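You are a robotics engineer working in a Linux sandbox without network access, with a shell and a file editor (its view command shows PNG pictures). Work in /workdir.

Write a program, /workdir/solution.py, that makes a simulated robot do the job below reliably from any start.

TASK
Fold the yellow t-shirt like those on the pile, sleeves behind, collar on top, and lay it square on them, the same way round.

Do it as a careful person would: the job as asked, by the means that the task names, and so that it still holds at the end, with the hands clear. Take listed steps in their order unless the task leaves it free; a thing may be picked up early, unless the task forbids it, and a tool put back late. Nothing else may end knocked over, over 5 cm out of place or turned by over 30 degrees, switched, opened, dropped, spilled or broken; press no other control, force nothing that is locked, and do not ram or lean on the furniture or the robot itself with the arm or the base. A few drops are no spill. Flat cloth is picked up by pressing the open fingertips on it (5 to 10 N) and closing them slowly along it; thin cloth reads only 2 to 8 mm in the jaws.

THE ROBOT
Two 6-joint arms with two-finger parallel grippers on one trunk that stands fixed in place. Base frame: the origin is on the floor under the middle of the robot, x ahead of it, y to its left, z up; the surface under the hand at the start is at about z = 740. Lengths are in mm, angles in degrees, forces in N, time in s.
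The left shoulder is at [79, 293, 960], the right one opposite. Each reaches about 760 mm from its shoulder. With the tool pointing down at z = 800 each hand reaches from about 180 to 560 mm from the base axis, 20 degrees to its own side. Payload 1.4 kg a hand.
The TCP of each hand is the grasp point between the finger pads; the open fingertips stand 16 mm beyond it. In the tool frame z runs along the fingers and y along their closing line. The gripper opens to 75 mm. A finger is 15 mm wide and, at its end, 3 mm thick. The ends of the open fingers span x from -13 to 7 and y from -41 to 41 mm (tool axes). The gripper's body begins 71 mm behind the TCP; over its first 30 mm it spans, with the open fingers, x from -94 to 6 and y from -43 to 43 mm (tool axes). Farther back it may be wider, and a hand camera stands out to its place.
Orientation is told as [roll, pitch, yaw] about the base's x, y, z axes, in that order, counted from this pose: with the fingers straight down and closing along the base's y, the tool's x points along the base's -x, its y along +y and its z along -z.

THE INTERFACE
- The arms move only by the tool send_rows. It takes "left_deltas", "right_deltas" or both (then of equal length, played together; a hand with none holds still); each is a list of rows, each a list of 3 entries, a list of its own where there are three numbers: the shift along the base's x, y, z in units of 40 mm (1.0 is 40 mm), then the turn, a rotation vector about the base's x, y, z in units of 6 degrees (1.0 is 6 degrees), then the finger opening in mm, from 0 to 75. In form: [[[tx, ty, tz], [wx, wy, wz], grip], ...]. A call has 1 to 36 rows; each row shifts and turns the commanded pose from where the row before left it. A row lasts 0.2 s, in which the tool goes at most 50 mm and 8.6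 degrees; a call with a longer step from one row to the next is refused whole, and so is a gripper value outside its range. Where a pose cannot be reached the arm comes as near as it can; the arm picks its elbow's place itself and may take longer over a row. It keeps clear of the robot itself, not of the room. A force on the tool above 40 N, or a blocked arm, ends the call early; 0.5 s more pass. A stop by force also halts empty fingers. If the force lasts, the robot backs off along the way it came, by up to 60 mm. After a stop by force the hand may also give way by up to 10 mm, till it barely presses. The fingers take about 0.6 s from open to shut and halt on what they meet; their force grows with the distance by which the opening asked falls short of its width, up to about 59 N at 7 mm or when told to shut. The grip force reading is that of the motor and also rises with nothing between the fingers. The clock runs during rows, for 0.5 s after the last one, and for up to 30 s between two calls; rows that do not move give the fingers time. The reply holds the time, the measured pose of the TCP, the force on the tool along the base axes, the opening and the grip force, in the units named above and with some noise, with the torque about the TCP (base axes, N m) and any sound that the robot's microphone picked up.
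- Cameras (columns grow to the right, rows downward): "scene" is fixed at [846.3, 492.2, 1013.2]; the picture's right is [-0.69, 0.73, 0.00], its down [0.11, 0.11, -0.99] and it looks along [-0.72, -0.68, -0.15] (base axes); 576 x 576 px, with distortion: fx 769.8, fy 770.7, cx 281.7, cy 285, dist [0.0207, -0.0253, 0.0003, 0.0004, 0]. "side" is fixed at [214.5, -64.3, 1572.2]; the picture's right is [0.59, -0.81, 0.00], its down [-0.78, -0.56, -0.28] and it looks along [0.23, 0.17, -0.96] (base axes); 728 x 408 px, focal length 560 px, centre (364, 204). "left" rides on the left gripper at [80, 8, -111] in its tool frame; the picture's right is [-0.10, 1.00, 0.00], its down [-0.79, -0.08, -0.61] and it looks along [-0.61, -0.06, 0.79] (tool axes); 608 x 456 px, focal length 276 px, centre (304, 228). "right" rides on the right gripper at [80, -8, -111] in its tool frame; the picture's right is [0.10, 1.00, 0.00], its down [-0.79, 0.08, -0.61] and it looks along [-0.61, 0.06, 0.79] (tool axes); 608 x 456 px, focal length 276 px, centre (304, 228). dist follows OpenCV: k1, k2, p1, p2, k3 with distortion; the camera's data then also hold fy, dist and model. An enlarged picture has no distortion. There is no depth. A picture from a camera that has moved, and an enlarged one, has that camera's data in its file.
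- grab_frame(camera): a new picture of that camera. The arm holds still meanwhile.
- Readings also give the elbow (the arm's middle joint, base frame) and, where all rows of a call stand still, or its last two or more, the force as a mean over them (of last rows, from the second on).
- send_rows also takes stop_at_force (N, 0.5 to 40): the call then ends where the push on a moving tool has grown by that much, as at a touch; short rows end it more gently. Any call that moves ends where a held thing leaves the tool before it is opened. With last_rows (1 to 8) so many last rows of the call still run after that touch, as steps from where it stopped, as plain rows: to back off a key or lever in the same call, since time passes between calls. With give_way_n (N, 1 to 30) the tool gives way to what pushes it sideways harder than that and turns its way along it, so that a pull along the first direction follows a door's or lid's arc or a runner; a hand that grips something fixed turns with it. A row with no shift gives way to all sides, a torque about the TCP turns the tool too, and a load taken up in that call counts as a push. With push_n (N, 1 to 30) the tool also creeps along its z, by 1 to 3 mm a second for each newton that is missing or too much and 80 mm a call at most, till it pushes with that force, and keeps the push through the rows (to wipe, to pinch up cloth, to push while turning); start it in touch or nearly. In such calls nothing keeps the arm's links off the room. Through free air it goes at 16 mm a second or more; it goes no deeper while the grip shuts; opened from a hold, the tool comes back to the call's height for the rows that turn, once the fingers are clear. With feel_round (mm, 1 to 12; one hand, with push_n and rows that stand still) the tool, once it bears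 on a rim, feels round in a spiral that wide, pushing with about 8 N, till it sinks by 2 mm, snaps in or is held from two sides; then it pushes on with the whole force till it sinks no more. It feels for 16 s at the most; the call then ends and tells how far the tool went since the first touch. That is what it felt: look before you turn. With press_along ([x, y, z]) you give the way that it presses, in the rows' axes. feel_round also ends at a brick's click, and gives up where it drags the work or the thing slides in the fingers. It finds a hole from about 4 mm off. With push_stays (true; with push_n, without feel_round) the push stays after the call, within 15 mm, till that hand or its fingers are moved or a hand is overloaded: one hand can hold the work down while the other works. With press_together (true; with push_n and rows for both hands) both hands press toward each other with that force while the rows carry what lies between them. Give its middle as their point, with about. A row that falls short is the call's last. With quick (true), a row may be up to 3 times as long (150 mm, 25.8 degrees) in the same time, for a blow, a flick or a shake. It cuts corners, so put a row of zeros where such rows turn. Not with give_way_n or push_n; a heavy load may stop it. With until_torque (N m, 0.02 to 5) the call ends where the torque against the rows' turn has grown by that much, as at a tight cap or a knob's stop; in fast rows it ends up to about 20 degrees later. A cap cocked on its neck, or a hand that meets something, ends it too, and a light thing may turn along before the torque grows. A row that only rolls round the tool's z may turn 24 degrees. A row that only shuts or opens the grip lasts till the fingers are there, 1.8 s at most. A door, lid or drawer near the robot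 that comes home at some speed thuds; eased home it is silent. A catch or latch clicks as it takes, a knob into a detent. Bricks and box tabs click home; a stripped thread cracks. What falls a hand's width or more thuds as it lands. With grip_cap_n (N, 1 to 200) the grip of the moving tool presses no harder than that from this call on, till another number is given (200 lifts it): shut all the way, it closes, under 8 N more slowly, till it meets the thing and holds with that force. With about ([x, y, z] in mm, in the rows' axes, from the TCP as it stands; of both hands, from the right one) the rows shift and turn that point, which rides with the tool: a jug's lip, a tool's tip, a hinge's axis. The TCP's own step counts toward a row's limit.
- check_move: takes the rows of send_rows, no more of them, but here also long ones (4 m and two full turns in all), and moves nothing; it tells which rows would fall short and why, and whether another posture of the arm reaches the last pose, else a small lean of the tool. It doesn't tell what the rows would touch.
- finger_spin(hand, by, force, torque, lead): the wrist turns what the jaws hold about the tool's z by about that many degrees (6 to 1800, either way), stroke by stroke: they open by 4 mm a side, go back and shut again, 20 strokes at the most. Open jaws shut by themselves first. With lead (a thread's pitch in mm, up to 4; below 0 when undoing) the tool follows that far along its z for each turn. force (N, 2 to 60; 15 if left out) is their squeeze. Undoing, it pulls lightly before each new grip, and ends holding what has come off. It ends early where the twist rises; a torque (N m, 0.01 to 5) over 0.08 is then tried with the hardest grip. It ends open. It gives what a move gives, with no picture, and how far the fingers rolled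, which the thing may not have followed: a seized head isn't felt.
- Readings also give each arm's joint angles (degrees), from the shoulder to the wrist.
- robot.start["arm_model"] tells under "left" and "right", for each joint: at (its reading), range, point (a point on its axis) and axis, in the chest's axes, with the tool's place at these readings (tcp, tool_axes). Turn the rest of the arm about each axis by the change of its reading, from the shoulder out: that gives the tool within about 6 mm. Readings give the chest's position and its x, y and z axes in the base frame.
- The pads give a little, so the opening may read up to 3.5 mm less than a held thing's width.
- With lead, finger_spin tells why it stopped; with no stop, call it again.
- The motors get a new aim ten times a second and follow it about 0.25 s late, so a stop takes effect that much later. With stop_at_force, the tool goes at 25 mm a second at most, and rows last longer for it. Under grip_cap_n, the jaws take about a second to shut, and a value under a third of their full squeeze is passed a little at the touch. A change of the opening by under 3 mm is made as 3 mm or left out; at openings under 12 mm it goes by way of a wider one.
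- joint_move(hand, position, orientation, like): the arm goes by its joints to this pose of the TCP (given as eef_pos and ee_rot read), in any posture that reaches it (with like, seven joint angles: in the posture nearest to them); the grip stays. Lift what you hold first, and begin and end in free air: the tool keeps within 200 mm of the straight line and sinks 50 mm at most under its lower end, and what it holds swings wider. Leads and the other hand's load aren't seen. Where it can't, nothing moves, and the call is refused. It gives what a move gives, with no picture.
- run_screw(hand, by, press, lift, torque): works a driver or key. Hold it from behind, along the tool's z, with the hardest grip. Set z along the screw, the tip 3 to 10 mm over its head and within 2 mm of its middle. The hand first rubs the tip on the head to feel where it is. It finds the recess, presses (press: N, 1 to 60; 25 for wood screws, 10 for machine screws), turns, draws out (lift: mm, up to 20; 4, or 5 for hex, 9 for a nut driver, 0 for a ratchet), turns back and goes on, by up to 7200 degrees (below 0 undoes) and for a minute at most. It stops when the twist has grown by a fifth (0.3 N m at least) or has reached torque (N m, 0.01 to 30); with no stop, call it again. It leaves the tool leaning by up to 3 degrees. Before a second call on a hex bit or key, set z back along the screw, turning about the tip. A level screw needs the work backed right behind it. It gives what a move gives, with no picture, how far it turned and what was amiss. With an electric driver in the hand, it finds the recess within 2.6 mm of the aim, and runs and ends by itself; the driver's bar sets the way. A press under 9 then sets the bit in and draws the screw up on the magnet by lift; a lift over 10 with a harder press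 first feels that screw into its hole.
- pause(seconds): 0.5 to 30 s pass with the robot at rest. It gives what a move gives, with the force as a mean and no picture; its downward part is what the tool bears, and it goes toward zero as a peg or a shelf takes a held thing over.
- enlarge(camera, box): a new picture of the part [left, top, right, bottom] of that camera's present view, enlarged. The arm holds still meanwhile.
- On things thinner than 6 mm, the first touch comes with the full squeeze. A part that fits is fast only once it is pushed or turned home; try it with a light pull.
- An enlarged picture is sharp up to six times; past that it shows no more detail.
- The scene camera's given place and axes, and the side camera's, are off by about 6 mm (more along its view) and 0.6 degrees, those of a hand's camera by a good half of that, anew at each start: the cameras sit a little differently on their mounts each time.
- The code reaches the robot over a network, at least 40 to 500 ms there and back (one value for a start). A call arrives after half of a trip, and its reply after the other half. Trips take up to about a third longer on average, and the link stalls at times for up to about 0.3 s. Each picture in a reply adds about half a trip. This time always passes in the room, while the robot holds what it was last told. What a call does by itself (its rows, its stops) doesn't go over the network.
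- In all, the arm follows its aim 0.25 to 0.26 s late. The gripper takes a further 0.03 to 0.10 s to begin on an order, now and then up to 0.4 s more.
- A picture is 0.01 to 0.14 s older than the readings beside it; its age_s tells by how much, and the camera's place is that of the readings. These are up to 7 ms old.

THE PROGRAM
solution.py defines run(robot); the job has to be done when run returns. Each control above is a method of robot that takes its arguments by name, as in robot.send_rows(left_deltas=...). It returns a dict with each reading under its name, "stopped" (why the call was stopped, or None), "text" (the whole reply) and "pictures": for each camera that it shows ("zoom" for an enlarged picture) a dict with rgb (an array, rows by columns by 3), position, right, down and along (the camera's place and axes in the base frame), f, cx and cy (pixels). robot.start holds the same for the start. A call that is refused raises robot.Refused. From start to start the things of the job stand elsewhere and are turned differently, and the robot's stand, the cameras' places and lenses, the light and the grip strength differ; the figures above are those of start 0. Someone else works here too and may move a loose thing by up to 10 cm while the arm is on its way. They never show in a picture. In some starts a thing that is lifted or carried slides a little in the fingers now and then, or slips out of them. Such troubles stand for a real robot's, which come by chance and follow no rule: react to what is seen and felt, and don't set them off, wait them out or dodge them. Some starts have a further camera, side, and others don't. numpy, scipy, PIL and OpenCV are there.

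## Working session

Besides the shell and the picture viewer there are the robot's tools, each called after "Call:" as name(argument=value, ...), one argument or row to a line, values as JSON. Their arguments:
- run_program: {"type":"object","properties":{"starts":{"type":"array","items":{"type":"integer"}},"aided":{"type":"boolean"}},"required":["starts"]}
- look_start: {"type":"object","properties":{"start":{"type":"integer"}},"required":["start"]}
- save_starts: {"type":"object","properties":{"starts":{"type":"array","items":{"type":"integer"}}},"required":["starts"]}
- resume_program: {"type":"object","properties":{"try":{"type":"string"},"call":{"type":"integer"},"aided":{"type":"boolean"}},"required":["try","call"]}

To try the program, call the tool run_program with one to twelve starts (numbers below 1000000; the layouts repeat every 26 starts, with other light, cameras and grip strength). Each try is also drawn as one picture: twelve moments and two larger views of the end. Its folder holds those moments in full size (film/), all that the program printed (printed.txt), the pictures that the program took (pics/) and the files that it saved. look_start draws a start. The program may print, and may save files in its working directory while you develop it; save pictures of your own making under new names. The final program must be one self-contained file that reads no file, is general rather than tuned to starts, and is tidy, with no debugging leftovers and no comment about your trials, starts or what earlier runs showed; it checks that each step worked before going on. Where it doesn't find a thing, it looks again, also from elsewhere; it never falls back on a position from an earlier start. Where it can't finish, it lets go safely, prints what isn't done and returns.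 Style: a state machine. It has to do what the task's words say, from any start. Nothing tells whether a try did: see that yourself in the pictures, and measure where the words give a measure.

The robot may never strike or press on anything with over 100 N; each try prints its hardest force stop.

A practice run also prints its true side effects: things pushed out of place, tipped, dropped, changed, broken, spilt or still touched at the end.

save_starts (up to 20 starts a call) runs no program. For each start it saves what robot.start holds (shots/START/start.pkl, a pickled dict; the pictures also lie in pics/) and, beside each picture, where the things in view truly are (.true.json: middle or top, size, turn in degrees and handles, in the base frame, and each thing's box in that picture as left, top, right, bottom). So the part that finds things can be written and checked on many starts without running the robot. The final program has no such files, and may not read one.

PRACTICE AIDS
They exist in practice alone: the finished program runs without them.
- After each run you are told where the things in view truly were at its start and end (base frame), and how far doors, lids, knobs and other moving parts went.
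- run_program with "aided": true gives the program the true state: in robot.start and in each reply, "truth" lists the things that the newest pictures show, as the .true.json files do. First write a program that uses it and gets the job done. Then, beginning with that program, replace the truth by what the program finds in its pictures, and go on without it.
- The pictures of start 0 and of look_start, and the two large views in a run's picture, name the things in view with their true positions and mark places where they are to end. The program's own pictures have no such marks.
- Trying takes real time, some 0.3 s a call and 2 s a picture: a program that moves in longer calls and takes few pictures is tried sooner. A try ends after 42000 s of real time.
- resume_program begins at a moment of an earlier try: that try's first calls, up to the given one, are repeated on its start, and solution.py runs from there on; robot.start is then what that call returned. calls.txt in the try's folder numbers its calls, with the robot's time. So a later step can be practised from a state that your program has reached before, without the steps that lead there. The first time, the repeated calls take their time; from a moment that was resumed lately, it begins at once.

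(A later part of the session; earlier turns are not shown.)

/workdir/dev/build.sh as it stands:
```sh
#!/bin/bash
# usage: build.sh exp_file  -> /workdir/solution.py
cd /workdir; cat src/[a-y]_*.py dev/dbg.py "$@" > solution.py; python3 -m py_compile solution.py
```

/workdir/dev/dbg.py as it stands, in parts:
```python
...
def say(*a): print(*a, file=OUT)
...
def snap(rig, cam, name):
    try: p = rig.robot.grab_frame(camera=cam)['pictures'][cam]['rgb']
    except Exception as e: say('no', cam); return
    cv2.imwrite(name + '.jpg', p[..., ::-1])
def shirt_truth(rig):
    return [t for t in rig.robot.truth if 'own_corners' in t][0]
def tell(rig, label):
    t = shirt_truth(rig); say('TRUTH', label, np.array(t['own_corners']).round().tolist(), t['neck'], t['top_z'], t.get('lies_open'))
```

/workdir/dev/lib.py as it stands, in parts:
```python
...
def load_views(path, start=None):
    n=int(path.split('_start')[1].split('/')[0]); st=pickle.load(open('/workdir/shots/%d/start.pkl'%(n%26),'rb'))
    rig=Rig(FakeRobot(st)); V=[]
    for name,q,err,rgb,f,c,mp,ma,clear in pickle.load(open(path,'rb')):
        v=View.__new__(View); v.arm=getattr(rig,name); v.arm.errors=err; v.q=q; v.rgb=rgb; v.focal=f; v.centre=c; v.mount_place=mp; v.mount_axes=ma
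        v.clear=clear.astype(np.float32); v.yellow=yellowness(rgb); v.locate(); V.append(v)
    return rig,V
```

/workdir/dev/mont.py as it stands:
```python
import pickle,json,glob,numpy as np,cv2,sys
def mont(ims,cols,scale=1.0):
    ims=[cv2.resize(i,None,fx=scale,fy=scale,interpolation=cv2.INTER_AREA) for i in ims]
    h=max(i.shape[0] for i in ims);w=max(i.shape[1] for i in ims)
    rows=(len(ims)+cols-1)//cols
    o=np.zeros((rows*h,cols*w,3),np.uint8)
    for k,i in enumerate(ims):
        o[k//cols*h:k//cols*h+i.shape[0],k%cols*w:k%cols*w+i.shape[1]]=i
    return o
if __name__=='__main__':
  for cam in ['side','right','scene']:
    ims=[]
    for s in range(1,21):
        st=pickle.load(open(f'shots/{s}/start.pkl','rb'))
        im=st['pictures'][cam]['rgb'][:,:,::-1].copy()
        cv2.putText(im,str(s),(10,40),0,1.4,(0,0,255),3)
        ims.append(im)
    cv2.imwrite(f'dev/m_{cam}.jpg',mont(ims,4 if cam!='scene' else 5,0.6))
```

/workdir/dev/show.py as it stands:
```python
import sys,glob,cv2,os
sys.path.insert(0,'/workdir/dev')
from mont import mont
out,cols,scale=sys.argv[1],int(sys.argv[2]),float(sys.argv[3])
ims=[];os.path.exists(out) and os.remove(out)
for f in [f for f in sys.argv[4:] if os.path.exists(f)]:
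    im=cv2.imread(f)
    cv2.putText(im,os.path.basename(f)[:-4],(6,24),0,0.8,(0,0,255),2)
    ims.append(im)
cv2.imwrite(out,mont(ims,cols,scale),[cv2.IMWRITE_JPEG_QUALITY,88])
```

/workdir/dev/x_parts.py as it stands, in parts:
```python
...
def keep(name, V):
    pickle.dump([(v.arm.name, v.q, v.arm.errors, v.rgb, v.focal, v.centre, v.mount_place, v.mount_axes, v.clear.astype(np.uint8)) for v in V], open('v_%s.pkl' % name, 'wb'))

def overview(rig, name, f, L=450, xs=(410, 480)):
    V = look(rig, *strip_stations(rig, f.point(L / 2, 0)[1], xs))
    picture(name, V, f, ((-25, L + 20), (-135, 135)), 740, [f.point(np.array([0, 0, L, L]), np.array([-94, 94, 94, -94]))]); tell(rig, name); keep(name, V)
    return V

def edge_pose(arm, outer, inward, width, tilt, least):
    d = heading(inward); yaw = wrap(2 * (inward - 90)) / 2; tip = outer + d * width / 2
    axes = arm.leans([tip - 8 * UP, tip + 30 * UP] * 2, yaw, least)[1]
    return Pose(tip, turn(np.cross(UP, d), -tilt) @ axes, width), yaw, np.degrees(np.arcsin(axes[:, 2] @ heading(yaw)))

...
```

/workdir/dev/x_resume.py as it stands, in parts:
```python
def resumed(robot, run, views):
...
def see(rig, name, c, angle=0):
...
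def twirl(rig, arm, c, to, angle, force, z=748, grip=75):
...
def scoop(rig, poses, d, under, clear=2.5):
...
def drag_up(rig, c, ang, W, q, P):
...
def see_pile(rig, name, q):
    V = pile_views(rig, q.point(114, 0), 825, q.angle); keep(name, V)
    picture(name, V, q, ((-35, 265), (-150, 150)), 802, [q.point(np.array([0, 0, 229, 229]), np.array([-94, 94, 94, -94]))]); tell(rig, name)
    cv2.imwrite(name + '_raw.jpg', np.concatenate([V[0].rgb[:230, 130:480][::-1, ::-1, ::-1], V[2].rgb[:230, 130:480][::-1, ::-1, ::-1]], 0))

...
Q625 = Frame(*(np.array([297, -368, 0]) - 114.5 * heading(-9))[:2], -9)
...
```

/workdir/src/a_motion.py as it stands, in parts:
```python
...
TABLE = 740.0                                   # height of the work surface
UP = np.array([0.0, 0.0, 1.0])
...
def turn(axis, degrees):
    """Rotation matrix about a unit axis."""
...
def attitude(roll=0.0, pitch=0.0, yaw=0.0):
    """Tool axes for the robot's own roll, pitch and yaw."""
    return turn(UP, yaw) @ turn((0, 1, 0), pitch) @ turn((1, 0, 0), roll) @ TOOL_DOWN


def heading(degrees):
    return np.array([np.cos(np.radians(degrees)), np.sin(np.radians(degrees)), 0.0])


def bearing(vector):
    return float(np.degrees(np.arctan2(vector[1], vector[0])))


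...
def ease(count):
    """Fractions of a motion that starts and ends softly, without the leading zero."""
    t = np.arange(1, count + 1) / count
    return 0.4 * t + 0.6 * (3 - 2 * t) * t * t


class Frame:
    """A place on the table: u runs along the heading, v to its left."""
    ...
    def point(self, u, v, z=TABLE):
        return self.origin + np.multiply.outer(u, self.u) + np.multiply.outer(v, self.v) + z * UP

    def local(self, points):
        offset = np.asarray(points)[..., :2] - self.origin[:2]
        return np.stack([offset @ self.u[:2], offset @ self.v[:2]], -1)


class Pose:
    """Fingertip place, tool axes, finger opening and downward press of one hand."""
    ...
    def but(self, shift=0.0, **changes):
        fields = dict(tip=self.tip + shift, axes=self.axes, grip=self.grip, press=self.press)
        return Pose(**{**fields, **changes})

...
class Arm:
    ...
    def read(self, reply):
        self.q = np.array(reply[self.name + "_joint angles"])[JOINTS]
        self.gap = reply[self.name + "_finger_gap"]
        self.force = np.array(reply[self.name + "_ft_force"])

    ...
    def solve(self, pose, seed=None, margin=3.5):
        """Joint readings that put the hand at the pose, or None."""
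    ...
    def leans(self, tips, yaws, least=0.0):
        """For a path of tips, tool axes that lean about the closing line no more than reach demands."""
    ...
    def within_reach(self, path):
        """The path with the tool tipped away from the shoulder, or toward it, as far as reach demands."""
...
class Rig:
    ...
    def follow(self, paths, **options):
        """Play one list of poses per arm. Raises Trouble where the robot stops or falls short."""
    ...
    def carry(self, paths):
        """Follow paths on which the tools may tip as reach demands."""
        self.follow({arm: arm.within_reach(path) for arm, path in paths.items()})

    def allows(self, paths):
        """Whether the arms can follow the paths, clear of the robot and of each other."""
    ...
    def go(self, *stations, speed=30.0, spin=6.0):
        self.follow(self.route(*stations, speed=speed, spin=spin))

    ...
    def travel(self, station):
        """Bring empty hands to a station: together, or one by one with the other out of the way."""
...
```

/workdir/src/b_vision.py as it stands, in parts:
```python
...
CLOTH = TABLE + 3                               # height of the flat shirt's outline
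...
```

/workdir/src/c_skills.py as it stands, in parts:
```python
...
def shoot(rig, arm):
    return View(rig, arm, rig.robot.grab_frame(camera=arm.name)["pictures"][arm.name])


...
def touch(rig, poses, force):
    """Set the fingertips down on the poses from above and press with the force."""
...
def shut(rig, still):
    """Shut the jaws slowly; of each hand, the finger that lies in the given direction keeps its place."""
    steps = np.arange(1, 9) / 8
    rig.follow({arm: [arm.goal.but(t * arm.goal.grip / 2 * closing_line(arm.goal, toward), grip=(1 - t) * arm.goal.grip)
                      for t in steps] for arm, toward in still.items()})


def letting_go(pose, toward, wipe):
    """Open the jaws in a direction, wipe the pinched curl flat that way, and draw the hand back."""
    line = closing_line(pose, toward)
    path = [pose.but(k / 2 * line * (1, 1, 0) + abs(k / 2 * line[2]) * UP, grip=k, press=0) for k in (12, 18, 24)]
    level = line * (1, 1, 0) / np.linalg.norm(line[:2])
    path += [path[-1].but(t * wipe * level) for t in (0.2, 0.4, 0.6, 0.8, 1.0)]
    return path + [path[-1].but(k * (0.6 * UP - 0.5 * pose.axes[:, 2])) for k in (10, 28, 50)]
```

```bash
cd /workdir; grep -n -v '^  #' runs/015_start625/out.txt | cut -c1-170 | sed -n 1,60p; grep -n -B3 -A3 'half roll' runs/015_start625/out.txt | cut -c1-150; cat dev/x_slide.py; sed -n '/^def variant/,$p' dev/e6.py; cat dev/lib.py dev/dry.py; python3 -c "
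import pickle,numpy as np
p=pickle.load(open('dev/piles.pkl','rb'))
for k in sorted(p): x,y,a=p[k]; print(k,round(x),round(y),round(a+90),'left dist',round(np.hypot(x-79,y+70-293)), 'right', round(np.hypot(x-79,y+293)))
"
```

```text
1:{'F': (104, 108), 'h0': 8, 'l0': 0, 'N': 6, 'slack': 22, 'lead': 0.15, 'h': 0.8, 'hem': ((4, 171), -60, 34, -10), 'sl': ((301, 239), -58, 32, -30), 'roll': 45, 'tilt': 
7:survey 0.9151683165609276 1.0 [1.0 -0.8 0.0] -0.6777893481899557 [0.2 1.1 1.6 -3.6 -1.4 -2.3 0.0 -0.6 0.1 -3.9 -0.9 -3.7 -0.8 2.9 3.4] [-0.3 1.3 0.1 0.1 0.4 3.1 -0.5 -0
8:PILE {'name': 'folded yellow t-shirt', 'centre': [297.0, -369.0, 792.0], 'size': [189.0, 229.0, 21.0], 'yaw': -99.0, 'tilt': 0, 'foot_top_z': [782.0, 802.0]}
13:RELIEF pile [34.0 36.0 38.0 38.0]
14:[(0.35, 'shL', 'shR'), (0.43, 'hemL', 'shR'), (0.57, 'hemR', 'shR'), (0.89, 'shL', 'hemR'), (1.52, 'shL', 'hemL'), (2.21, 'hemL', 'hemR')]
15:slide with shL shR 80 30
26:after slide 0.9345794392523364 [281.7 31.5 0.0] -2.4322000796463086 truth [285.0 31.5 0.0] -1.6574015434138984
27:ang -60
29:hover left 0.26 [3.8 -4.7 0.0]
36:PINCH b hem 0 1.9
37:ang -58
39:hover right 0.2 [-1.5 -1.6 0.0]
46:PINCH b sleeve 0 2.8
47:fold allowed True
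49:GAPS 1.8 2.8
53:RELIEF c_one [8.0 14.0 22.0 48.0]
54:TRUTH c_one [[292.0, -66.0, 753.0], [279.0, 179.0, 742.0], [627.0, 267.0, 742.0], [625.0, 48.0, 752.0]] [708.0, 15.0, 742.0] 774.0 0.83
55:after first 0.5373831775700935 [-4.0 -18.2] 1.8495832642407155
56:fold v [-93.0 -95.0 -95.0 -97.0 -97.0 -97.0 -99.0 -101.0 -105.0]
57:ang -52
59:hover right 0.4 [-2.1 2.3 0.0]
65:PINCH d hem 0 2.9
66:ang -58
68:hover left 0.21 [1.7 -1.6 0.0]
75:PINCH d sleeve 0 3.2
76:fold allowed True
78:GAPS 2.8 3.2
82:RELIEF e_two [10.0 18.0 44.0 68.0]
83:TRUTH e_two [[288.0, -60.0, 753.0], [295.0, 62.0, 757.0], [597.0, -39.0, 757.0], [627.0, 50.0, 746.0]] [706.0, 17.0, 742.0] 774.0 0.57
84:sides [[-87.0, -91.0, -91.0, -93.0, -95.0, -95.0, -99.0, -101.0, -103.0], [101.0, 101.0, 103.0, 103.0, 103.0, 103.0, 99.0, 95.0, 91.0]]
85:strip [276.0 22.3 0.0] -2.2359403502741255 430.0 196.0
86:half roll 0
94:PINCH half 3.5 3.3
97:TRUTH lifted [[348.0, -64.0, 939.0], [346.0, 64.0, 955.0], [411.0, -29.0, 757.0], [442.0, 60.0, 746.0]] [522.0, 25.0, 742.0] 957.0 0.31
98:half allowed True
100:GAPS 3.5 3.3
104:RELIEF g_half [20.0 26.0 34.0 40.0]
105:TRUTH g_half [[520.0, -59.0, 742.0], [534.0, 77.0, 750.0], [412.0, -30.0, 751.0], [442.0, 60.0, 745.0]] [522.0, 25.0, 742.0] 787.0 0.3
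106:package [310.2 33.9 0.0] -6.7804728260678155 216.0 198.0
107:scoop lean 35
119:PINCH scoop 6.8
121:need lean 10 15
125:lay lean 15
127:Traceback (most recent call last):
128:  File "solution.py", line 1036, in run
129:    transfer(rig, p, q, P)
130:    ~~~~~~~~^^^^^^^^^^^^^^
131:  File "solution.py", line 994, in transfer
132:    rig.follow({R: path}); snap(rig, 'right', 'h4'); say('GAPS', R.gap)
133:    ~~~~~~~~~~^^^^^^^^^^^
134:  File "solution.py", line 273, in follow
135:    raise Trouble(str(reply["stopped"] or short[0]))
136:<run_path>.Trouble: right hand out of reach, approached as far as the arm can: row 16 (row 16: the arm would meet the robot's body; short by 4.0 mm and 0.0 degrees)
137:
83-TRUTH e_two [[288.0, -60.0, 753.0], [295.0, 62.0, 757.0], [597.0, -39.0, 757.0], [627.0, 50.0, 746.0]] [706.0, 17.0, 742.0] 774.0 0.57
84-sides [[-87.0, -91.0, -91.0, -93.0, -95.0, -95.0, -99.0, -101.0, -103.0], [101.0, 101.0, 103.0, 103.0, 103.0, 103.0, 99.0, 95.0, 91.0]]
85-strip [276.0 22.3 0.0] -2.2359403502741255 430.0 196.0
86:half roll 0
87-  #109 send_ t=129.1 l [291.7 100.1 806.8] [0.8 -24.5 -90.1] g34.0 F[2.8 -1.8 -0.8] r [284.7 -44.4 808.8] [-4.6 -27.6 93.4] g34.0 F[1.7 2.1 -1.4]  
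88-  #110 send_ t=129.9 l [286.9 102.6 777.2] [-0.3 -24.0 -89.5] g34.0 F[1.4 0.9 0.4] r [282.3 -47.5 778.9] [-3.5 -27.0 92.3] g34.0 F[0.3 -0.1 0.5]  
89-  #111 send_ t=131.0 l [289.2 97.5 778.5] [0.8 -25.0 -90.1] g34.0 F[0.3 0.8 -2.8] r [287.3 -41.4 782.5] [-5.2 -28.3 93.3] g34.0 F[0.2 0.0 -0.8]  

def survey(rig):
    V = look(rig, mirrored(rig, (330, 165, 975)), mirrored(rig, (400, 210, 955), -75), mirrored(rig, (500, 170, 915), -30, -10),
             mirrored(rig, (330, 150, 885), 30), mirrored(rig, (270, 150, 865)))
    f, s = match_pattern(Plan(V))
    f, shape, sh = fit_shirt(V, f, PATTERN, True)
    t = truth_frame(shirt_truth(rig))
    say('survey', s, sh, f.origin - t.origin, f.angle - t.angle, rig.left.errors, rig.right.errors)
    for a in rig.arms: a.goal = a.pose().but(grip=0)
    return f, shape, V

HOLDS = {'hemL': (45, 125), 'hemR': (45, -125), 'shL': (365, 135), 'shR': (365, -135)}
def hold_costs(f, g):
    u, v = np.meshgrid(np.arange(10, 440, 20.), np.arange(-250, 251, 20.))
    pts = np.array([p for p in zip(u.ravel(), v.ravel()) if cv2.pointPolygonTest(outline(PATTERN).astype(np.float32), p, False) > 0])
    d = f.local(g.point(*pts.T)) - pts; d /= np.linalg.norm(d, axis=1)[:, None] + 1e-6
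    c = pts.mean(0); r = pts - c
    w = np.r_[d.mean(0), (r[:, 0] * d[:, 1] - r[:, 1] * d[:, 0]).mean()]
    out = []
    for l, rr in (('hemL', 'hemR'), ('shL', 'shR'), ('shL', 'hemR'), ('hemL', 'shR'), ('shL', 'hemL'), ('hemR', 'shR')):
        a, b = np.array(HOLDS[l]) - c, np.array(HOLDS[rr]) - c
        x = np.linalg.lstsq(np.array([[1, 0, 1, 0], [0, 1, 0, 1], [-a[1], a[0], -b[1], b[0]]]), w, rcond=None)[0]
        e = (a - b) / np.linalg.norm(a - b)
        cost = min(sum(1.3 * np.linalg.norm(F) - F @ p / np.linalg.norm(p) for F, p in ((x[:2] + t * e, a), (x[2:] - t * e, b))) for t in np.linspace(-.5, 1, 16))
        out.append((round(float(cost), 2), l, rr))
    return sorted(out)

def slide(rig, f, g, force, pick=0):
    costs = hold_costs(f, g); say(costs)
    n = int(max(np.linalg.norm(f.point(*p) - g.point(*p)) for p in HOLDS.values()) / 12) + 2
    frames = [Frame(*(f.origin + t * (g.origin - f.origin))[:2], f.angle + t * (g.angle - f.angle)) for t in np.r_[0, ease(n)]]
    for _, l, r in costs[pick:]:
      for hem_yaw, hem_lean in ((80, 30), (80, 40), (0, -8), (45, 0)):
        try:
            paths = {}
            for a, name, oth in ((rig.left, l, r), (rig.right, r, l)):
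                p = np.array(HOLDS[name], float); e = p - HOLDS[oth]; e /= np.linalg.norm(e)
                tips = [h.point(*(p + 3 * e * min(1, k / 3)), CLOTH) for k, h in enumerate(frames)]
                if name[0] == 'h':
                    axes = [attitude(0, -hem_lean, -a.side * hem_yaw)] * len(tips)
                else:
                    axes = a.leans([t + 60 * UP for t in tips], bearing(tips[-1] - a.points[0]))
                paths[a] = [Pose(t, x, 0, force) for t, x in zip(tips, axes)]
            if not rig.allows({a: [p[0].but(60 * UP)] + [x.but(-5 * UP) for x in p] + [p[-1].but(50 * UP)] for a, p in paths.items()}): continue
        except Trouble as e:
            continue
        say('slide with', l, r, hem_yaw, hem_lean)
        rig.travel({a: p[0].but(60 * UP, press=0) for a, p in paths.items()})
        touch(rig, {a: p[0].but(press=0) for a, p in paths.items()}, force)
        rig.follow({a: [x.but((a.goal.tip[2] - CLOTH) * UP) for x in p[1:]] for a, p in paths.items()})
        rig.follow({a: [a.goal.but(k * UP, press=0) for k in (0, 8, 25, 50)] for a in rig.arms})
        return
    raise Trouble('no slide')

def variant():
    k = START // 26 % 12
    P = dict(F=(104, 108), h0=8, l0=0, N=6, slack=22, lead=0.15, h=0.8, hem=((4, 171), -60, 34, -10), sl=((301, 239), -58, 32, -30), roll=45, tilt=2.5, zend=8, hwipe=0, swipe=35,
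             hg=34, hin=35, hroll=0, H=235, over=-25, hz=24, fwipe=30, sg=50, slean=45, under=20, beyond=25, zfar=975, endu=15, pow=1.0, llean=50, pat=0)
    P.update([{}, dict(pat=8, l0=10, h0=4), dict(hwipe=25, under=32, l0=10, h0=4), dict(hroll=35, l0=16), dict(hin=25, zfar=1000, beyond=5, fwipe=0), dict(hroll=35, hg=40, pat=14),
              dict(hin=45, hwipe=25, l0=10, h0=0, under=32), dict(roll=60, hroll=25, under=32, pow=1.5, l0=16, h0=4)][k % 8])
    return P

def run(robot):
    rig = Rig(Spy(robot)); P = variant(); say(P); dry = type(robot).__name__ == 'Dry'
    try:
        f, shape, V = survey(rig); keep('survey', V)
        q = None; pile = [t for r in [rig.robot.start] + [x[2] for x in rig.robot.log] for t in r.get('truth') or [] if 'folded' in t['name']][::-1]; pile = max(pile, key=lambda t: t['centre'][2])
        h = pile['yaw'] + 90; c = np.array(pile['centre']); q = Frame(*(c - 114.5 * heading(h))[:2], h); say('PILE', pile)
        qbox = [q.point(np.array([0, 0, 229, 229]), np.array([-94, 94, 94, -94]))]
        V = pile_views(rig, c, 802, h); keep('pile', V); picture('pile', V, q, ((-40, 270), (-135, 135)), 770, qbox)
        g = Frame(280, 12, 0) if c[1] < -350 else Frame(286, 8, 7)
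        slide(rig, f, g, 4)
        if dry: robot.place(g)
        V = look(rig, *strip_stations(rig, 12)); keep('a', V)
        f, _, sh = fit_shirt(V, g, shape, False); t = truth_frame(shirt_truth(rig))
        say('after slide', sh, f.origin, f.angle, 'truth', t.origin, t.angle)
        side_fold(rig, f, shape, -1, P['F'], P, 'b')
        V = overview(rig, 'c_one', f)
        f2, _, sh = fit_shirt(V, f, shape, False); say('after first', sh, f.local(f2.origin), f2.angle - f.angle); f = f2
        say('fold v', Patch(V, f, (200, 0)).sides(10, 420)[::25, 1])
        side_fold(rig, f, shape, 1, P['F'], P, 'd')
        V = overview(rig, 'e_two', f)
        if P['pat']:
            pat(rig, rig.right, [f.point(u, v, 750) for u, v in ((20, -35), (20, -88), (80, -88), (140, -88), (200, -88), (260, -88), (320, -88), (380, -88), (330, -20), (300, -20), (270, -20), (270, 10), (300, 10), (330, 10))], P['pat'])
            V = overview(rig, 'e_pat', f)
        pa = Patch(V, f, (200, 0)); say('sides', pa.sides(10, 420)[::25, 1:].T.tolist())
        f, L, W = pa.squared(); say('strip', f.origin, f.angle, L, W)
        if dry: W = 190; f = g
        p = half_fold(rig, f, W, P)
        V = overview(rig, 'g_half', p, 229, (380, 450))
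        if not dry: p, L, W = Patch(V, p, (110, 0)).squared(); say('package', p.origin, p.angle, L, W)
        transfer(rig, p, q, P)
        V = pile_views(rig, c, 825, h); keep('i', V); picture('i_laid', V, q, ((-40, 270), (-135, 135)), 802, qbox); tell(rig, 'laid')
    except Exception as e:
        import traceback; say(traceback.format_exc()); print('TROUBLE', str(e)[:150])
import glob,pickle,sys,os
src=''.join(open(f).read() for f in sorted(glob.glob('/workdir/src/[a-y]_*.py')))
exec(compile(src,'src','exec'))
class FakeRobot:
    def __init__(s,st): s.start=st
def truth_frame(t):
    c=np.array(t['own_corners']);h=(c[0]+c[1])/2
    return Frame(h[0],h[1],bearing(np.array(t['neck'])-h))
np.set_printoptions(linewidth=200,formatter={'float':lambda v:'%6.1f'%v})
def load_views(path, start=None):
    n=int(path.split('_start')[1].split('/')[0]); st=pickle.load(open('/workdir/shots/%d/start.pkl'%(n%26),'rb'))
    rig=Rig(FakeRobot(st)); V=[]
    for name,q,err,rgb,f,c,mp,ma,clear in pickle.load(open(path,'rb')):
        v=View.__new__(View); v.arm=getattr(rig,name); v.arm.errors=err; v.q=q; v.rgb=rgb; v.focal=f; v.centre=c; v.mount_place=mp; v.mount_axes=ma
        v.clear=clear.astype(np.float32); v.yellow=yellowness(rgb); v.locate(); V.append(v)
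    return rig,V
"""kinematic dry run of solution.py with a rendered flat shirt"""
import sys,os,pickle,json,numpy as np,cv2,time
n=int(sys.argv[1]);d='/tmp/dry/000_start%d'%n;os.makedirs(d,exist_ok=True);os.chdir(d)
G={};exec(compile(open('/workdir/solution.py').read(),'/workdir/solution.py','exec'),G);globals().update({k:v for k,v in G.items() if k[0]!='_' and k not in('n','d')})
class Dry:
    class Refused(Exception): pass
    def __init__(s,n):
        s.start=pickle.load(open('/workdir/shots/%d/start.pkl'%(n%26),'rb'));s.A={h:Arm(h,s.start) for h in('left','right')};s.t=0
        T=[];import glob
        for f in sorted(glob.glob('/workdir/shots/%d/pics/*.true.json'%(n%26))):
            j=json.load(open(f));T+=j if isinstance(j,list) else j.get('things',[])
        s.truth=s.start['truth']=T;s.cmd={h:list(a.chain(a.q)[:2]) for h,a in s.A.items()};s.mount={}
        for h,a in s.A.items():
            p=s.start['pictures'][h];tcp,tool=s.cmd[h];s.mount[h]=(tool.T@(np.array(p['position'])-tcp),tool.T@np.array([p['right'],p['down'],p['along']]).T,p)
    def reply(s):
        r=dict(clock=s.t,stopped=None,text='')
        for h,a in s.A.items():
            q=np.insert(a.q,2,0);tcp,tool=a.chain(a.q)[:2]
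            r.update({h+'_joint angles':q,h+'_finger_gap':max(a.gap,3.5),h+'_ft_force':[0,0,0],h+'_eef_pos':tcp,h+'_ee_rot':Rotation.from_matrix(tool@TOOL_DOWN.T).as_euler('xyz',degrees=True),h+'_gripper_force':0})
        return r
    def send_rows(s,**k):
        for h,a in s.A.items():
            rows=k.get(h+'_deltas') or []
            assert len(rows)<=36
            for t,w,g in rows:
                assert np.linalg.norm(t)*40<=50 and np.linalg.norm(w)*6<=8.6
                s.cmd[h]=[s.cmd[h][0]+40*np.array(t),from_rotvec(6*np.array(w))@s.cmd[h][1]];a.gap=g
                tip=s.cmd[h][0]+s.cmd[h][1]@TIP;tip[2]=max(tip[2],743)
                q=a.solve(Pose(tip,s.cmd[h][1],0),margin=0)
                if q is not None:a.q=q
        s.t+=.5+.2*max(len(v) for x,v in k.items() if 'deltas' in x)
        return s.reply()
    def check_move(s,**k): return dict(text='every row is in reach')
    def place(s,g):
        t=[t for t in s.truth if 'own_corners' in t][0];t['own_corners']=g.point(np.array([0,0,341,341]),np.array([-166,166,264,-264]));t['neck']=g.point(434,0)
    def pause(s,seconds): return s.reply()
    def grab_frame(s,camera):
        if camera not in s.A: raise s.Refused()
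        a=s.A[camera];tcp,tool=a.chain(a.q)[:2];mp,ma,p=s.mount[camera];P=tcp+tool@mp;X=tool@ma
        r,c=np.indices((456,608));rays=np.stack([(c+.5-p['cx'])/p['f'],(r+.5-p['cy'])/p['f'],np.ones(r.shape)],-1)@X.T
        pts=P+rays*(743-P[2])/np.minimum(rays[...,2:],-1e-3)
        f=truth_frame([t for t in s.truth if 'own_corners' in t][0]);m=np.zeros((1200,1600),np.uint8)
        cv2.fillPoly(m,[np.round(f.point(*outline(PATTERN).T)[:,1::-1]+(800,0)).astype(np.int32)],255)
        y=cv2.remap(m,(pts[...,1]+800).astype(np.float32),pts[...,0].astype(np.float32),1)[...,None]/255
        rgb=(y*(200,170,60)+(1-y)*(120,120,120)).astype(np.uint8)
        return dict(pictures={camera:dict(p,rgb=rgb,position=P,right=X[:,0],down=X[:,1],along=X[:,2])},truth=s.truth)
t=time.time();R=Dry(n);G['run'](R);print('dry',n,'sim %.0f s, real %.0f s'%(R.t,time.time()-t))
0 456 -316 -9 left dist 658 right 378
1 297 -368 -9 left dist 630 right 231
2 540 -360 -3 left dist 743 right 466
3 382 -492 18 left dist 777 right 363
4 444 -409 -14 left dist 730 right 383
5 368 -347 -6 left dist 639 right 294
6 318 -292 11 left dist 568 right 239
7 344 -413 15 left dist 689 right 291
8 367 -401 -13 left dist 687 right 308
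9 415 -348 -17 left dist 663 right 340
10 399 -400 -5 left dist 700 right 337
11 384 -370 9 left dist 667 right 315
12 357 -496 -11 left dist 771 right 344
13 371 -384 0 left dist 674 right 306
14 519 -360 -7 left dist 730 right 445
15 388 -470 -1 left dist 759 right 356
16 421 -392 -31 left dist 704 right 356
17 433 -355 -22 left dist 678 right 359
18 435 -304 -16 left dist 636 right 356
19 491 -580 16 left dist 903 right 502
20 406 -447 0 left dist 746 right 361
21 405 -557 -6 left dist 845 right 419
23 507 -489 -28 left dist 831 right 471
24 475 -348 -11 left dist 695 right 400
25 492 -352 -1 left dist 708 right 417
```

```bash
cd /workdir; sed -n 100,112p runs/015_start625/calls.txt | cut -c1-150; python3 - <<'E'
import sys; sys.path.insert(0,'dev')
from lib import *
rig,V=load_views('runs/015_start625/v_e_two.pkl')
a=rig.left; a.errors*=0
print(a.limits, a.points, a.tcp)
for lean in (0,15,30,45,60,70,80,90):
    out=[]
    for z in (743,820,880):
        r=300
        while r<900 and (a.solve(Pose((60+r,300,z),attitude(0,-lean,0),0),a.zero,5) is not None or r<480): r+=5
        out.append(r-5)
    print(lean,out)
for lean in (0,-15,-30,-45,-60):
    ok=[r for r in range(100,600,10) if a.solve(Pose((60+r,300,765),attitude(0,-lean,0),0),a.zero,5) is not None]
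    print(lean, ok[:1], ok[-1:])
E
python3 dev/show.py dev/v.jpg 8 0.8 runs/015_start*/e_two.jpg
```

```text
100 123.0 s send_rows
101 123.2 s grab_frame
102 123.5 s grab_frame
103 123.8 s check_move
104 125.0 s send_rows
105 125.2 s grab_frame
106 125.5 s grab_frame
107 126.1 s check_move
108 126.3 s check_move
109 129.1 s send_rows
110 129.9 s send_rows
111 131.0 s send_rows
112 132.1 s send_rows
[[-148.0  173.0]
 [ -88.0  118.0]
 [   2.0  175.0]
 [ -88.0   88.0]
 [   2.0  178.0]
 [-118.0  118.0]] [[  59.9  300.1  919.2]
 [  79.9  299.2  960.1]
 [ 142.1  296.5 1216.6]
 [ 394.1  285.7 1216.5]
 [ 434.0  284.0 1142.7]
 [ 394.7  286.2 1107.2]] [ 351.4  288.1  976.0]
0 [490, 475, 475]
15 [555, 545, 525]
30 [625, 615, 600]
45 [685, 680, 665]
60 [730, 730, 725]
70 [750, 760, 755]
80 [475, 475, 775]
90 [475, 475, 475]
0 [100] [480]
-15 [100] [410]
-30 [100] [330]
-45 [100] [240]
-60 [100] [170]
```

View /workdir/dev/v.jpg

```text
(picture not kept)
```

```bash
cd /workdir; cat >> dev/x_resume.py <<'E'

def collar_fold(rig, f, W, P):
    g = P['g']; up = P['up']; poses, yaws, leans = {}, {}, {}
    for a in rig.arms:
        inward = f.angle - a.side * P['ang']
        poses[a], yaws[a], leans[a] = edge_pose(a, f.point(up, a.side * (W / 2 + 5), CLOTH), inward, g, 2.5, 0)
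    say('leans', leans.values())
    rig.travel({a: a.within_reach([p.but(50 * UP)])[0] for a, p in poses.items()})
    touch(rig, poses, 6); shut(rig, {a: -a.side * f.v for a in poses}); say('PINCH collar', rig.left.gap, rig.right.gap)
    snap(rig, 'right', 'c0')
    T = ease(20); paths = {}
    for a in poses:
        u0, v0 = f.local(a.goal.tip); z0 = a.goal.tip[2]; r = (u0 - P['end']) / 2; paths[a] = []
        for t in T:
            x = np.pi * t; tip = f.point(u0 - r + r * np.cos(x), v0 + a.side * P['spread'] * np.sin(min(x * 2, np.pi / 2)), z0 + P['h'] * np.sin(x) ** P['pw'] + P['zend'] * t)
            paths[a].append(Pose(tip, attitude(0, -(leans[a] + t * (P['lend'] - leans[a])), yaws[a] + t * (f.angle - a.side * P['yend'] - yaws[a])), 0))
        paths[a] = a.within_reach(paths[a])
    say('allowed', rig.allows(paths))
    rig.follow({a: p[:10] for a, p in paths.items()}); snap(rig, 'scene', 'c1')
    rig.follow({a: p[10:] for a, p in paths.items()}); snap(rig, 'scene', 'c2'); say('GAPS', rig.left.gap, rig.right.gap)
    rig.carry({a: [a.goal.but(grip=k) for k in (12, 20, 26)] + [a.goal.but(-k * f.u + k * .1 * UP, grip=26) for k in np.linspace(.2, 1, 5) * P['wipe']] + [a.goal.but(-P['wipe'] * f.u + k * UP, grip=26) for k in (15, 35, 60)] for a in poses})
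    return f.point(105, 0)

def spin2(rig, c, to, start, angle, holds, force=4):
    """two shut hands press at holds (local to c/start) and turn about c"""
    n = int(abs(angle) / 5) + 2; paths = {}
    for a, h in holds.items():
        tips = [Frame(*(c + t * (to - c))[:2], start + t * angle).point(*(np.array(h) * (1 + .02 * min(1, 6 * t))), 746) for t in np.r_[0, ease(n)]]
        paths[a] = a.within_reach([Pose(p, attitude(0, -25, -a.side * 75), 0, force) for p in tips])
    say('spin allowed', rig.allows({a: [p[0].but(60 * UP)] + p for a, p in paths.items()}))
    rig.travel({a: a.within_reach([p[0].but(60 * UP, press=0)])[0] for a, p in paths.items()})
    touch(rig, {a: p[0].but(press=0) for a, p in paths.items()}, force)
    rig.follow({a: [x.but((a.goal.tip[2] - 746) * UP) for x in p[1:]] for a, p in paths.items()})
    rig.carry({a: [a.goal.but(k * UP, press=0) for k in (0, 8, 25, 50)] for a in rig.arms})
E
cat > dev/e9.py <<'E'

@guarded
def run(robot):
    rig = resumed(robot, '015_start625', 'e_two'); f = Frame(276, 22.3, -2.24)
    c = collar_fold(rig, f, 196, dict(g=38, up=403, ang=105, end=35, spread=3, h=150, pw=1, zend=28, lend=25, yend=60, wipe=35))
    c, a, L, W = see(rig, 's1', c + (30, 0, 0))
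    twirl(rig, rig.left, c, np.array([390., 0, 740]), -180 - a - 9, 3)
    c, a, L, W = see(rig, 's2', np.array([390., 0, 740]))
    drag_up(rig, c, a, W, Q625, dict(lean=45, under=20, high=890, drop=15))
    see_pile(rig, 's3', Q625)
E
dev/build.sh dev/x_parts.py dev/x_resume.py dev/e9.py; python3 dev/dry.py 625; grep -v '^  #' /tmp/dry/000_start625/out.txt | cut -c1-150
```

```text
dry 625 sim 83 s, real 3 s
leans dict_values([np.float64(42.0), np.float64(42.0)])
PINCH collar 3.5 3.5
allowed True
no scene
no scene
GAPS 3.5 3.5
RELIEF s1 [24.0 28.0 32.0 68.0]
TRUTH s1 [[226.0, -126.0, 742.0], [204.0, 206.0, 742.0], [544.0, 315.0, 743.0], [577.0, -189.0, 743.0]] [648.0, 69.0, 742.0] 748.0 1.0
touch z 732.9589962658238
RELIEF s2 [38.0 58.0 62.0 66.0]
TRUTH s2 [[226.0, -126.0, 742.0], [204.0, 206.0, 742.0], [544.0, 315.0, 743.0], [577.0, -189.0, 743.0]] [648.0, 69.0, 742.0] 748.0 1.0
scoop right 45 0
touch dz [np.float64(-10.0)]
raised dz [np.float64(-5.1)]
slid dz [np.float64(-11.6)]
PINCH scoop [3.5]
grip at 59.55456351736994
no scene
no scene
RELIEF s3 [55.0 58.0 60.0 68.0]
TRUTH s3 [[226.0, -126.0, 742.0], [204.0, 206.0, 742.0], [544.0, 315.0, 743.0], [577.0, -189.0, 743.0]] [648.0, 69.0, 742.0] 748.0 1.0
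```

Call:
resume_program(
  try="015_start625",
  call=106,
  aided=true,
)

```text
start 625: the program ran to its end; ended at 247 s after 80 calls; force stops 0; side effects: none; picture: runs/018_start625/film.png
truly, at the start (base frame, mm): yellow t-shirt middle [446.0, 55.0, 742.0], its own corners (two of the hem, then the upper outer ends) [[226.0, -126.0, 742.0], [204.0, 206.0, 742.0], [544.0, 315.0, 743.0], [577.0, -189.0, 743.0]], the middle of its top edge [648.0, 69.0, 742.0], 100% lying open; folded yellow t-shirt middle [297.0, -369.0, 792.0], turned -99.0 degrees; folded yellow t-shirt middle [299.0, -382.0, 771.0], turned -98.0 degrees; folded yellow t-shirt middle [305.0, -378.0, 750.0], turned -101.0 degrees
truly, at the end (base frame, mm): yellow t-shirt middle [310.0, -349.0, 813.0], its own corners (two of the hem, then the upper outer ends) [[375.0, -274.0, 784.0], [338.0, -399.0, 814.0], [369.0, -322.0, 810.0], [372.0, -387.0, 812.0]], the middle of its top edge [314.0, -379.0, 824.0], 26% lying open; folded yellow t-shirt middle [296.0, -373.0, 792.0], turned -99.0 degrees; folded yellow t-shirt middle [299.0, -382.0, 771.0], turned -98.0 degrees; folded yellow t-shirt middle [305.0, -378.0, 750.0], turned -101.0 degrees
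```

```bash
cd /workdir; R=runs/018_start625; grep -v '^  #' $R/out.txt | cut -c1-200; python3 dev/show.py dev/v.jpg 4 0.6 $R/c0.jpg $R/c1.jpg $R/c2.jpg $R/k1.jpg $R/s1_raw.jpg $R/s2_raw.jpg $R/s3_raw.jpg $R/s3.jpg
```

```text
leans dict_values([np.float64(42.0), np.float64(42.0)])
PINCH collar 3.6 4.0
allowed True
GAPS 3.5 3.9
RELIEF s1 [20.0 28.0 38.0 64.0]
TRUTH s1 [[282.0, -53.0, 750.0], [296.0, 63.0, 748.0], [271.0, -16.0, 748.0], [261.0, 48.0, 750.0]] [317.0, 30.0, 762.0] 802.0 0.27
SEE s1 [334.8 15.6 740.0] -2.7 205 213 fill 0.91
touch z 739.149126998552
RELIEF s2 [26.0 32.0 46.0 58.0]
TRUTH s2 [[425.0, 83.0, 749.0], [444.0, -33.0, 748.0], [445.0, 51.0, 747.0], [471.0, -10.0, 751.0]] [412.0, -10.0, 759.0] 800.0 0.27
SEE s2 [390.8 3.6 740.0] 11.6 205 212 fill 0.9
scoop right 45 0
touch dz [np.float64(-6.7)]
raised dz [np.float64(-5.3)]
slid dz [np.float64(-6.2)]
PINCH scoop [7.5]
grip at 66.57771110037775
RELIEF s3 [28.0 36.0 46.9 54.0]
TRUTH s3 [[375.0, -274.0, 784.0], [338.0, -399.0, 814.0], [369.0, -322.0, 810.0], [372.0, -387.0, 812.0]] [314.0, -379.0, 824.0] 852.0 0.26
```

View /workdir/dev/v.jpg

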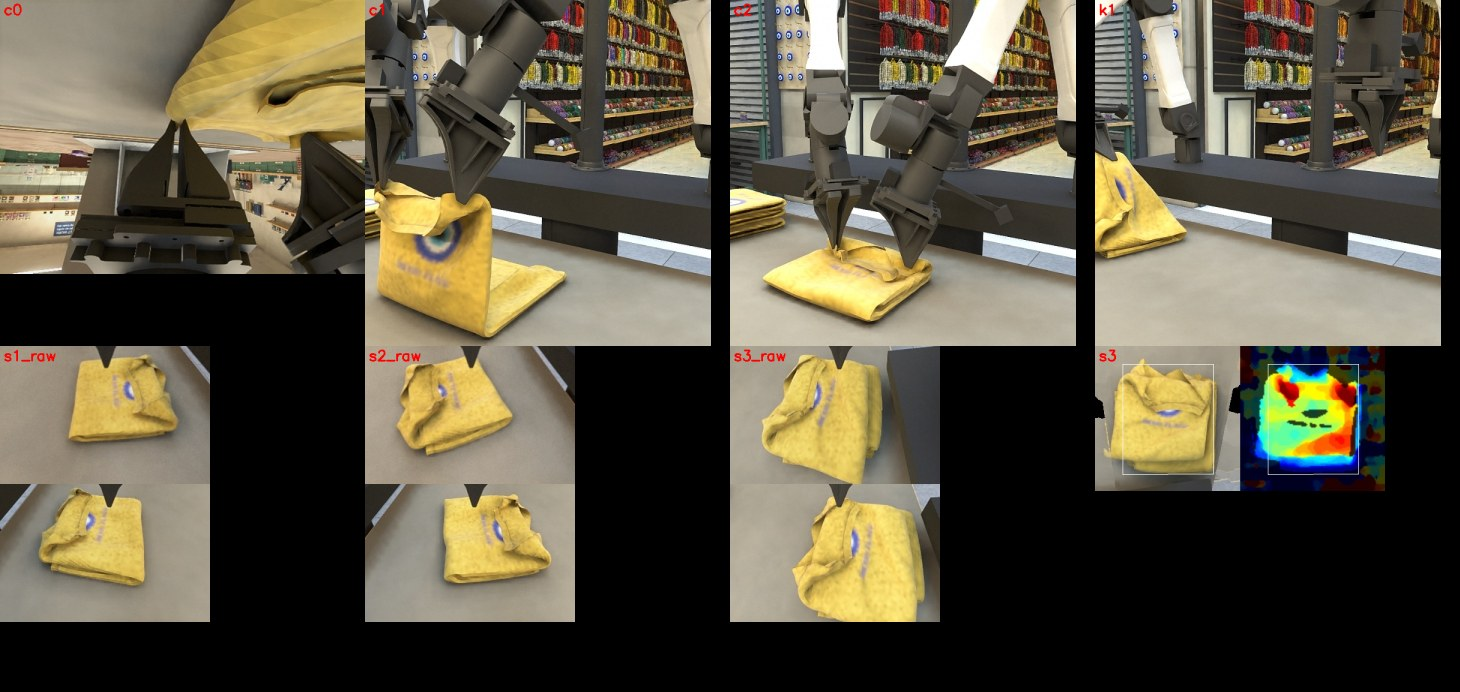

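```bash
cd /workdir; cat >> dev/x_resume.py <<'E'

def collar_over(rig, f, L, P):
    """f: frame at the collar tips, u toward the hem"""
    g = P['hg']; v = P['v']; lean = 27; roll = P['hroll']
    def axes(a, roll): return turn(f.v, -roll) @ attitude(0, -lean, f.angle - a.side * 90)
    c = turn(f.v, -roll) @ f.u
    poses = {a: Pose(f.point(P['edge'] - 6, a.side * v, TABLE + 2) + c * g / 2, axes(a, roll + 2), g) for a in rig.arms}
    rig.travel({a: p.but(50 * UP) for a, p in poses.items()})
    if roll > 10: scoop(rig, poses, f.u, 12, 1.0)
    else: touch(rig, poses, 7); shut(rig, {a: f.u for a in poses})
    say('PINCH half', rig.left.gap, rig.right.gap); z0 = np.mean([a.goal.tip[2] for a in poses]); snap(rig, 'right', 'c0')
    def station(u, z, roll, dv=0): return {a: Pose(f.point(u, a.side * (v + 2) + dv, z), axes(a, roll), 0) for a in rig.arms}
    H = P['H']; u0 = P['x0'] - f.origin[0]
    rig.go(station(25, 800, roll / 2), station(u0, 743 + H, 0), speed=22)
    h0 = H - 45; u1 = u0 + 100
    rig.go(station(u1, 743 + h0, -10), speed=22)
    V = [shoot(rig, a) for a in rig.arms]; keep('f2', V); tell(rig, 'lifted'); snap(rig, 'scene', 'c1')
    hem = f.local(np.array(shirt_truth(rig)['own_corners'])[:2].mean(0))
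    if type(rig.robot.r).__name__ == 'Dry': hem = np.array([258, 0])
    end = hem[0] + P['over']; path = {a: [] for a in rig.arms}; ze = z0 + P['hz']
    for t in ease(12):
        u = u1 + (end - u1) * np.sin(t * np.pi / 2) ** 1.15; z = ze + (743 + h0 - ze) * max(0, np.cos(t * np.pi / 2)) ** 1.15
        for a, p in station(u, z, -10 + t * (P['rend'] + 10), hem[1] * t).items(): path[a].append(p)
    path = {a: a.within_reach(x) for a, x in path.items()}; say('half allowed', rig.allows(path))
    rig.follow(path); snap(rig, 'scene', 'c2'); say('GAPS', rig.left.gap, rig.right.gap)
    rig.carry({a: letting_go(a.goal, f.u, P['fwipe']) for a in rig.arms})
    return f.point(hem[0] - 105, hem[1])
E
cat > dev/e10.py <<'E'

@guarded
def run(robot):
    rig = resumed(robot, '015_start625', 'e_two'); f = Frame(276, 22.3, -2.24); dry = type(robot).__name__ == 'Dry'
    c = f.point(240, 0); to = np.array([460., 20, 740])
    twirl(rig, rig.left, c, to, -178, 3)
    f = Frame(250, 20, 0); V = overview(rig, 's0', f, 450, (380, 470))
    if not dry:
        t = shirt_truth(rig); neck = np.array(t['neck']); hem = np.array(t['own_corners'])[:2].mean(0); a = bearing(hem - neck)
        f = Frame(*(neck - 16 * heading(a))[:2], a); say(f.origin, f.angle)
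    c = collar_over(rig, f, 450, dict(hg=36, v=70, hroll=0, edge=12, H=235, x0=250, over=-25, hz=24, rend=-10, fwipe=25))
    c, a, L, W = see(rig, 's1', c)
    drag_up(rig, c, a, W, Frame(*Q625.point(0, -15)[:2], -9), dict(lean=45, under=20, high=900, drop=15))
    see_pile(rig, 's3', Q625)
E
dev/build.sh dev/x_parts.py dev/x_resume.py dev/e10.py; python3 dev/dry.py 625; grep -v '^  #' /tmp/dry/000_start625/out.txt | grep -v 'TRUTH\|RELIEF'| cut -c1-150
```

```text
dry 625 sim 82 s, real 3 s
touch z 730.7631737525775
PINCH half 3.5 3.5
no scene
half allowed True
no scene
GAPS 3.5 3.5
scoop right 45 0
touch dz [np.float64(-10.0)]
raised dz [np.float64(-5.0)]
slid dz [np.float64(-11.6)]
PINCH scoop [3.5]
grip at 59.55456351736994
no scene
no scene
```

Call:
resume_program(
  try="015_start625",
  call=106,
  aided=true,
)

```text
start 625: the program ran to its end; ended at 157 s after 21 calls; force stops 0; side effects: none; picture: runs/019_start625/film.png
truly, at the start (base frame, mm): yellow t-shirt middle [446.0, 55.0, 742.0], its own corners (two of the hem, then the upper outer ends) [[226.0, -126.0, 742.0], [204.0, 206.0, 742.0], [544.0, 315.0, 743.0], [577.0, -189.0, 743.0]], the middle of its top edge [648.0, 69.0, 742.0], 100% lying open; folded yellow t-shirt middle [297.0, -369.0, 792.0], turned -99.0 degrees; folded yellow t-shirt middle [299.0, -382.0, 771.0], turned -98.0 degrees; folded yellow t-shirt middle [305.0, -378.0, 750.0], turned -101.0 degrees
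truly, at the end (base frame, mm): yellow t-shirt middle [487.0, 12.0, 750.0], its own corners (two of the hem, then the upper outer ends) [[289.0, 46.0, 754.0], [351.0, 117.0, 755.0], [516.0, -67.0, 753.0], [595.0, -12.0, 749.0]], the middle of its top edge [641.0, -82.0, 742.0], 44% lying open; folded yellow t-shirt middle [297.0, -369.0, 792.0], turned -99.0 degrees; folded yellow t-shirt middle [299.0, -382.0, 771.0], turned -98.0 degrees; folded yellow t-shirt middle [305.0, -378.0, 750.0], turned -101.0 degrees
TROUBLE the left hand does not reach [602.0 -141.0 792.0]
```

```bash
cd /workdir; R=$(ls -d runs/*|tail -1); grep -v '^  #' $R/out.txt | cut -c1-200; python3 dev/show.py dev/v.jpg 4 0.6 $R/s0.jpg $R/c0.jpg $R/c1.jpg $R/c2.jpg $R/k1.jpg $R/s1_raw.jpg $R/s3_raw.jpg $R/s3.jpg
```

```text
touch z 732.0793500299789
RELIEF s0 [18.0 26.0 34.0 56.0]
TRUTH s0 [[289.0, 46.0, 754.0], [351.0, 117.0, 755.0], [516.0, -67.0, 753.0], [595.0, -12.0, 749.0]] [641.0, -82.0, 742.0] 782.0 0.44
[655.3 -89.3 0.0] 153.00817251101802
Traceback (most recent call last):
  File "solution.py", line 1069, in run
    try: f(robot)
         ~^^^^^^^
  File "solution.py", line 1144, in run
    c = collar_over(rig, f, 450, dict(hg=36, v=70, hroll=0, edge=12, H=235, x0=250, over=-25, hz=24, rend=-10, fwipe=25))
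  File "solution.py", line 1114, in collar_over
    rig.travel({a: p.but(50 * UP) for a, p in poses.items()})
    ~~~~~~~~~~^^^^^^^^^^^^^^^^^^^^^^^^^^^^^^^^^^^^^^^^^^^^^^^
  File "solution.py", line 345, in travel
    if self.tries(station):
       ~~~~~~~~~~^^^^^^^^^
  File "solution.py", line 337, in tries
    paths = self.sweep(station)
  File "solution.py", line 324, in sweep
    raise Trouble(f"the {arm.name} hand does not reach {np.round(pose.tip)}")
<run_path>.Trouble: the left hand does not reach [602.0 -141.0 792.0]
```

View /workdir/dev/v.jpg

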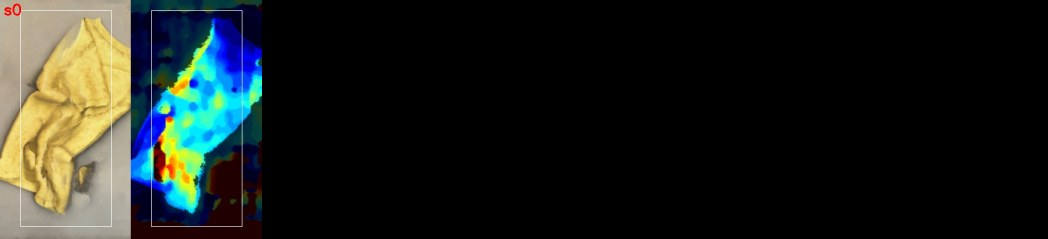

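```bash
cd /workdir; python3 - <<'E'
s=open('dev/e10.py').read()
s=s.replace("""    c = f.point(240, 0); to = np.array([460., 20, 740])
    twirl(rig, rig.left, c, to, -178, 3)
""","""    c = f.point(225, 0); mid = np.array([440., 30, 740]); to = np.array([470., 15, 740]); L, R = rig.arms
    spin2(rig, c, mid, f.angle, 112, {L: (145, 45), R: (-145, -45)}); snap(rig, 'scene', 'a1')
    spin2(rig, mid, to, f.angle + 112, 70, {L: (145, -45), R: (-145, 45)}); snap(rig, 'scene', 'a2')
""")
open('dev/e10.py','w').write(s)
E
dev/build.sh dev/x_parts.py dev/x_resume.py dev/e10.py; python3 dev/dry.py 625; grep -v '^  #' /tmp/dry/000_start625/out.txt | grep -v 'TRUTH\|RELIEF'| cut -c1-150 | head -5
```

```text
dry 625 sim 91 s, real 3 s
spin allowed True
no scene
spin allowed True
no scene
PINCH half 3.5 3.5
```

Call:
resume_program(
  try="015_start625",
  call=106,
  aided=true,
)

```text
start 625: the program ran to its end; ended at 248 s after 93 calls; force stops 0; side effects: none; picture: runs/020_start625/film.png
truly, at the start (base frame, mm): yellow t-shirt middle [446.0, 55.0, 742.0], its own corners (two of the hem, then the upper outer ends) [[226.0, -126.0, 742.0], [204.0, 206.0, 742.0], [544.0, 315.0, 743.0], [577.0, -189.0, 743.0]], the middle of its top edge [648.0, 69.0, 742.0], 100% lying open; folded yellow t-shirt middle [297.0, -369.0, 792.0], turned -99.0 degrees; folded yellow t-shirt middle [299.0, -382.0, 771.0], turned -98.0 degrees; folded yellow t-shirt middle [305.0, -378.0, 750.0], turned -101.0 degrees
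truly, at the end (base frame, mm): yellow t-shirt middle [295.0, -365.0, 818.0], its own corners (two of the hem, then the upper outer ends) [[424.0, -253.0, 754.0], [389.0, -432.0, 813.0], [332.0, -323.0, 821.0], [312.0, -360.0, 819.0]], the middle of its top edge [313.0, -454.0, 837.0], 27% lying open; folded yellow t-shirt middle [297.0, -369.0, 792.0], turned -99.0 degrees; folded yellow t-shirt middle [299.0, -382.0, 771.0], turned -98.0 degrees; folded yellow t-shirt middle [305.0, -378.0, 750.0], turned -101.0 degrees
```

```bash
cd /workdir; R=$(ls -d runs/*|tail -1); grep -v '^  #' $R/out.txt | cut -c1-200; python3 dev/show.py dev/v.jpg 5 0.55 $R/a1.jpg $R/a2.jpg $R/s0.jpg $R/c0.jpg $R/c1.jpg $R/c2.jpg $R/k1.jpg $R/s1_raw.jpg $R/s3_raw.jpg $R/s3.jpg
```

```text
spin allowed True
spin allowed True
RELIEF s0 [16.0 22.0 34.0 42.0]
TRUTH s0 [[681.0, -34.0, 753.0], [653.0, -75.0, 755.0], [401.0, 95.0, 759.0], [345.0, 23.0, 745.0]] [287.0, 83.0, 742.0] 772.0 0.52
[272.0 88.4 0.0] -19.892257053355436
PINCH half 0.0 3.9
TRUTH lifted [[507.0, 15.0, 756.0], [471.0, -81.0, 755.0], [297.0, 71.0, 825.0], [327.0, 11.0, 835.0]] [288.0, -22.0, 887.0] 945.0 0.34
half allowed True
GAPS 0.0 3.9
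RELIEF s1 [30.0 36.0 50.0 62.0]
TRUTH s1 [[508.0, 17.0, 756.0], [469.0, -78.0, 756.0], [406.0, 28.0, 760.0], [394.0, -6.0, 763.0]] [394.0, -87.0, 771.0] 792.0 0.3
SEE s1 [383.5 -9.6 740.0] -16.7 233 207 fill 0.9
scoop right 45 0
touch dz [np.float64(-4.8)]
raised dz [np.float64(-1.1)]
slid dz [np.float64(-1.8)]
PINCH scoop [8.9]
grip at 63.80823325613948
RELIEF s3 [32.0 44.0 50.0 56.0]
TRUTH s3 [[424.0, -253.0, 754.0], [389.0, -432.0, 813.0], [332.0, -323.0, 821.0], [312.0, -360.0, 819.0]] [313.0, -454.0, 837.0] 851.0 0.27
```

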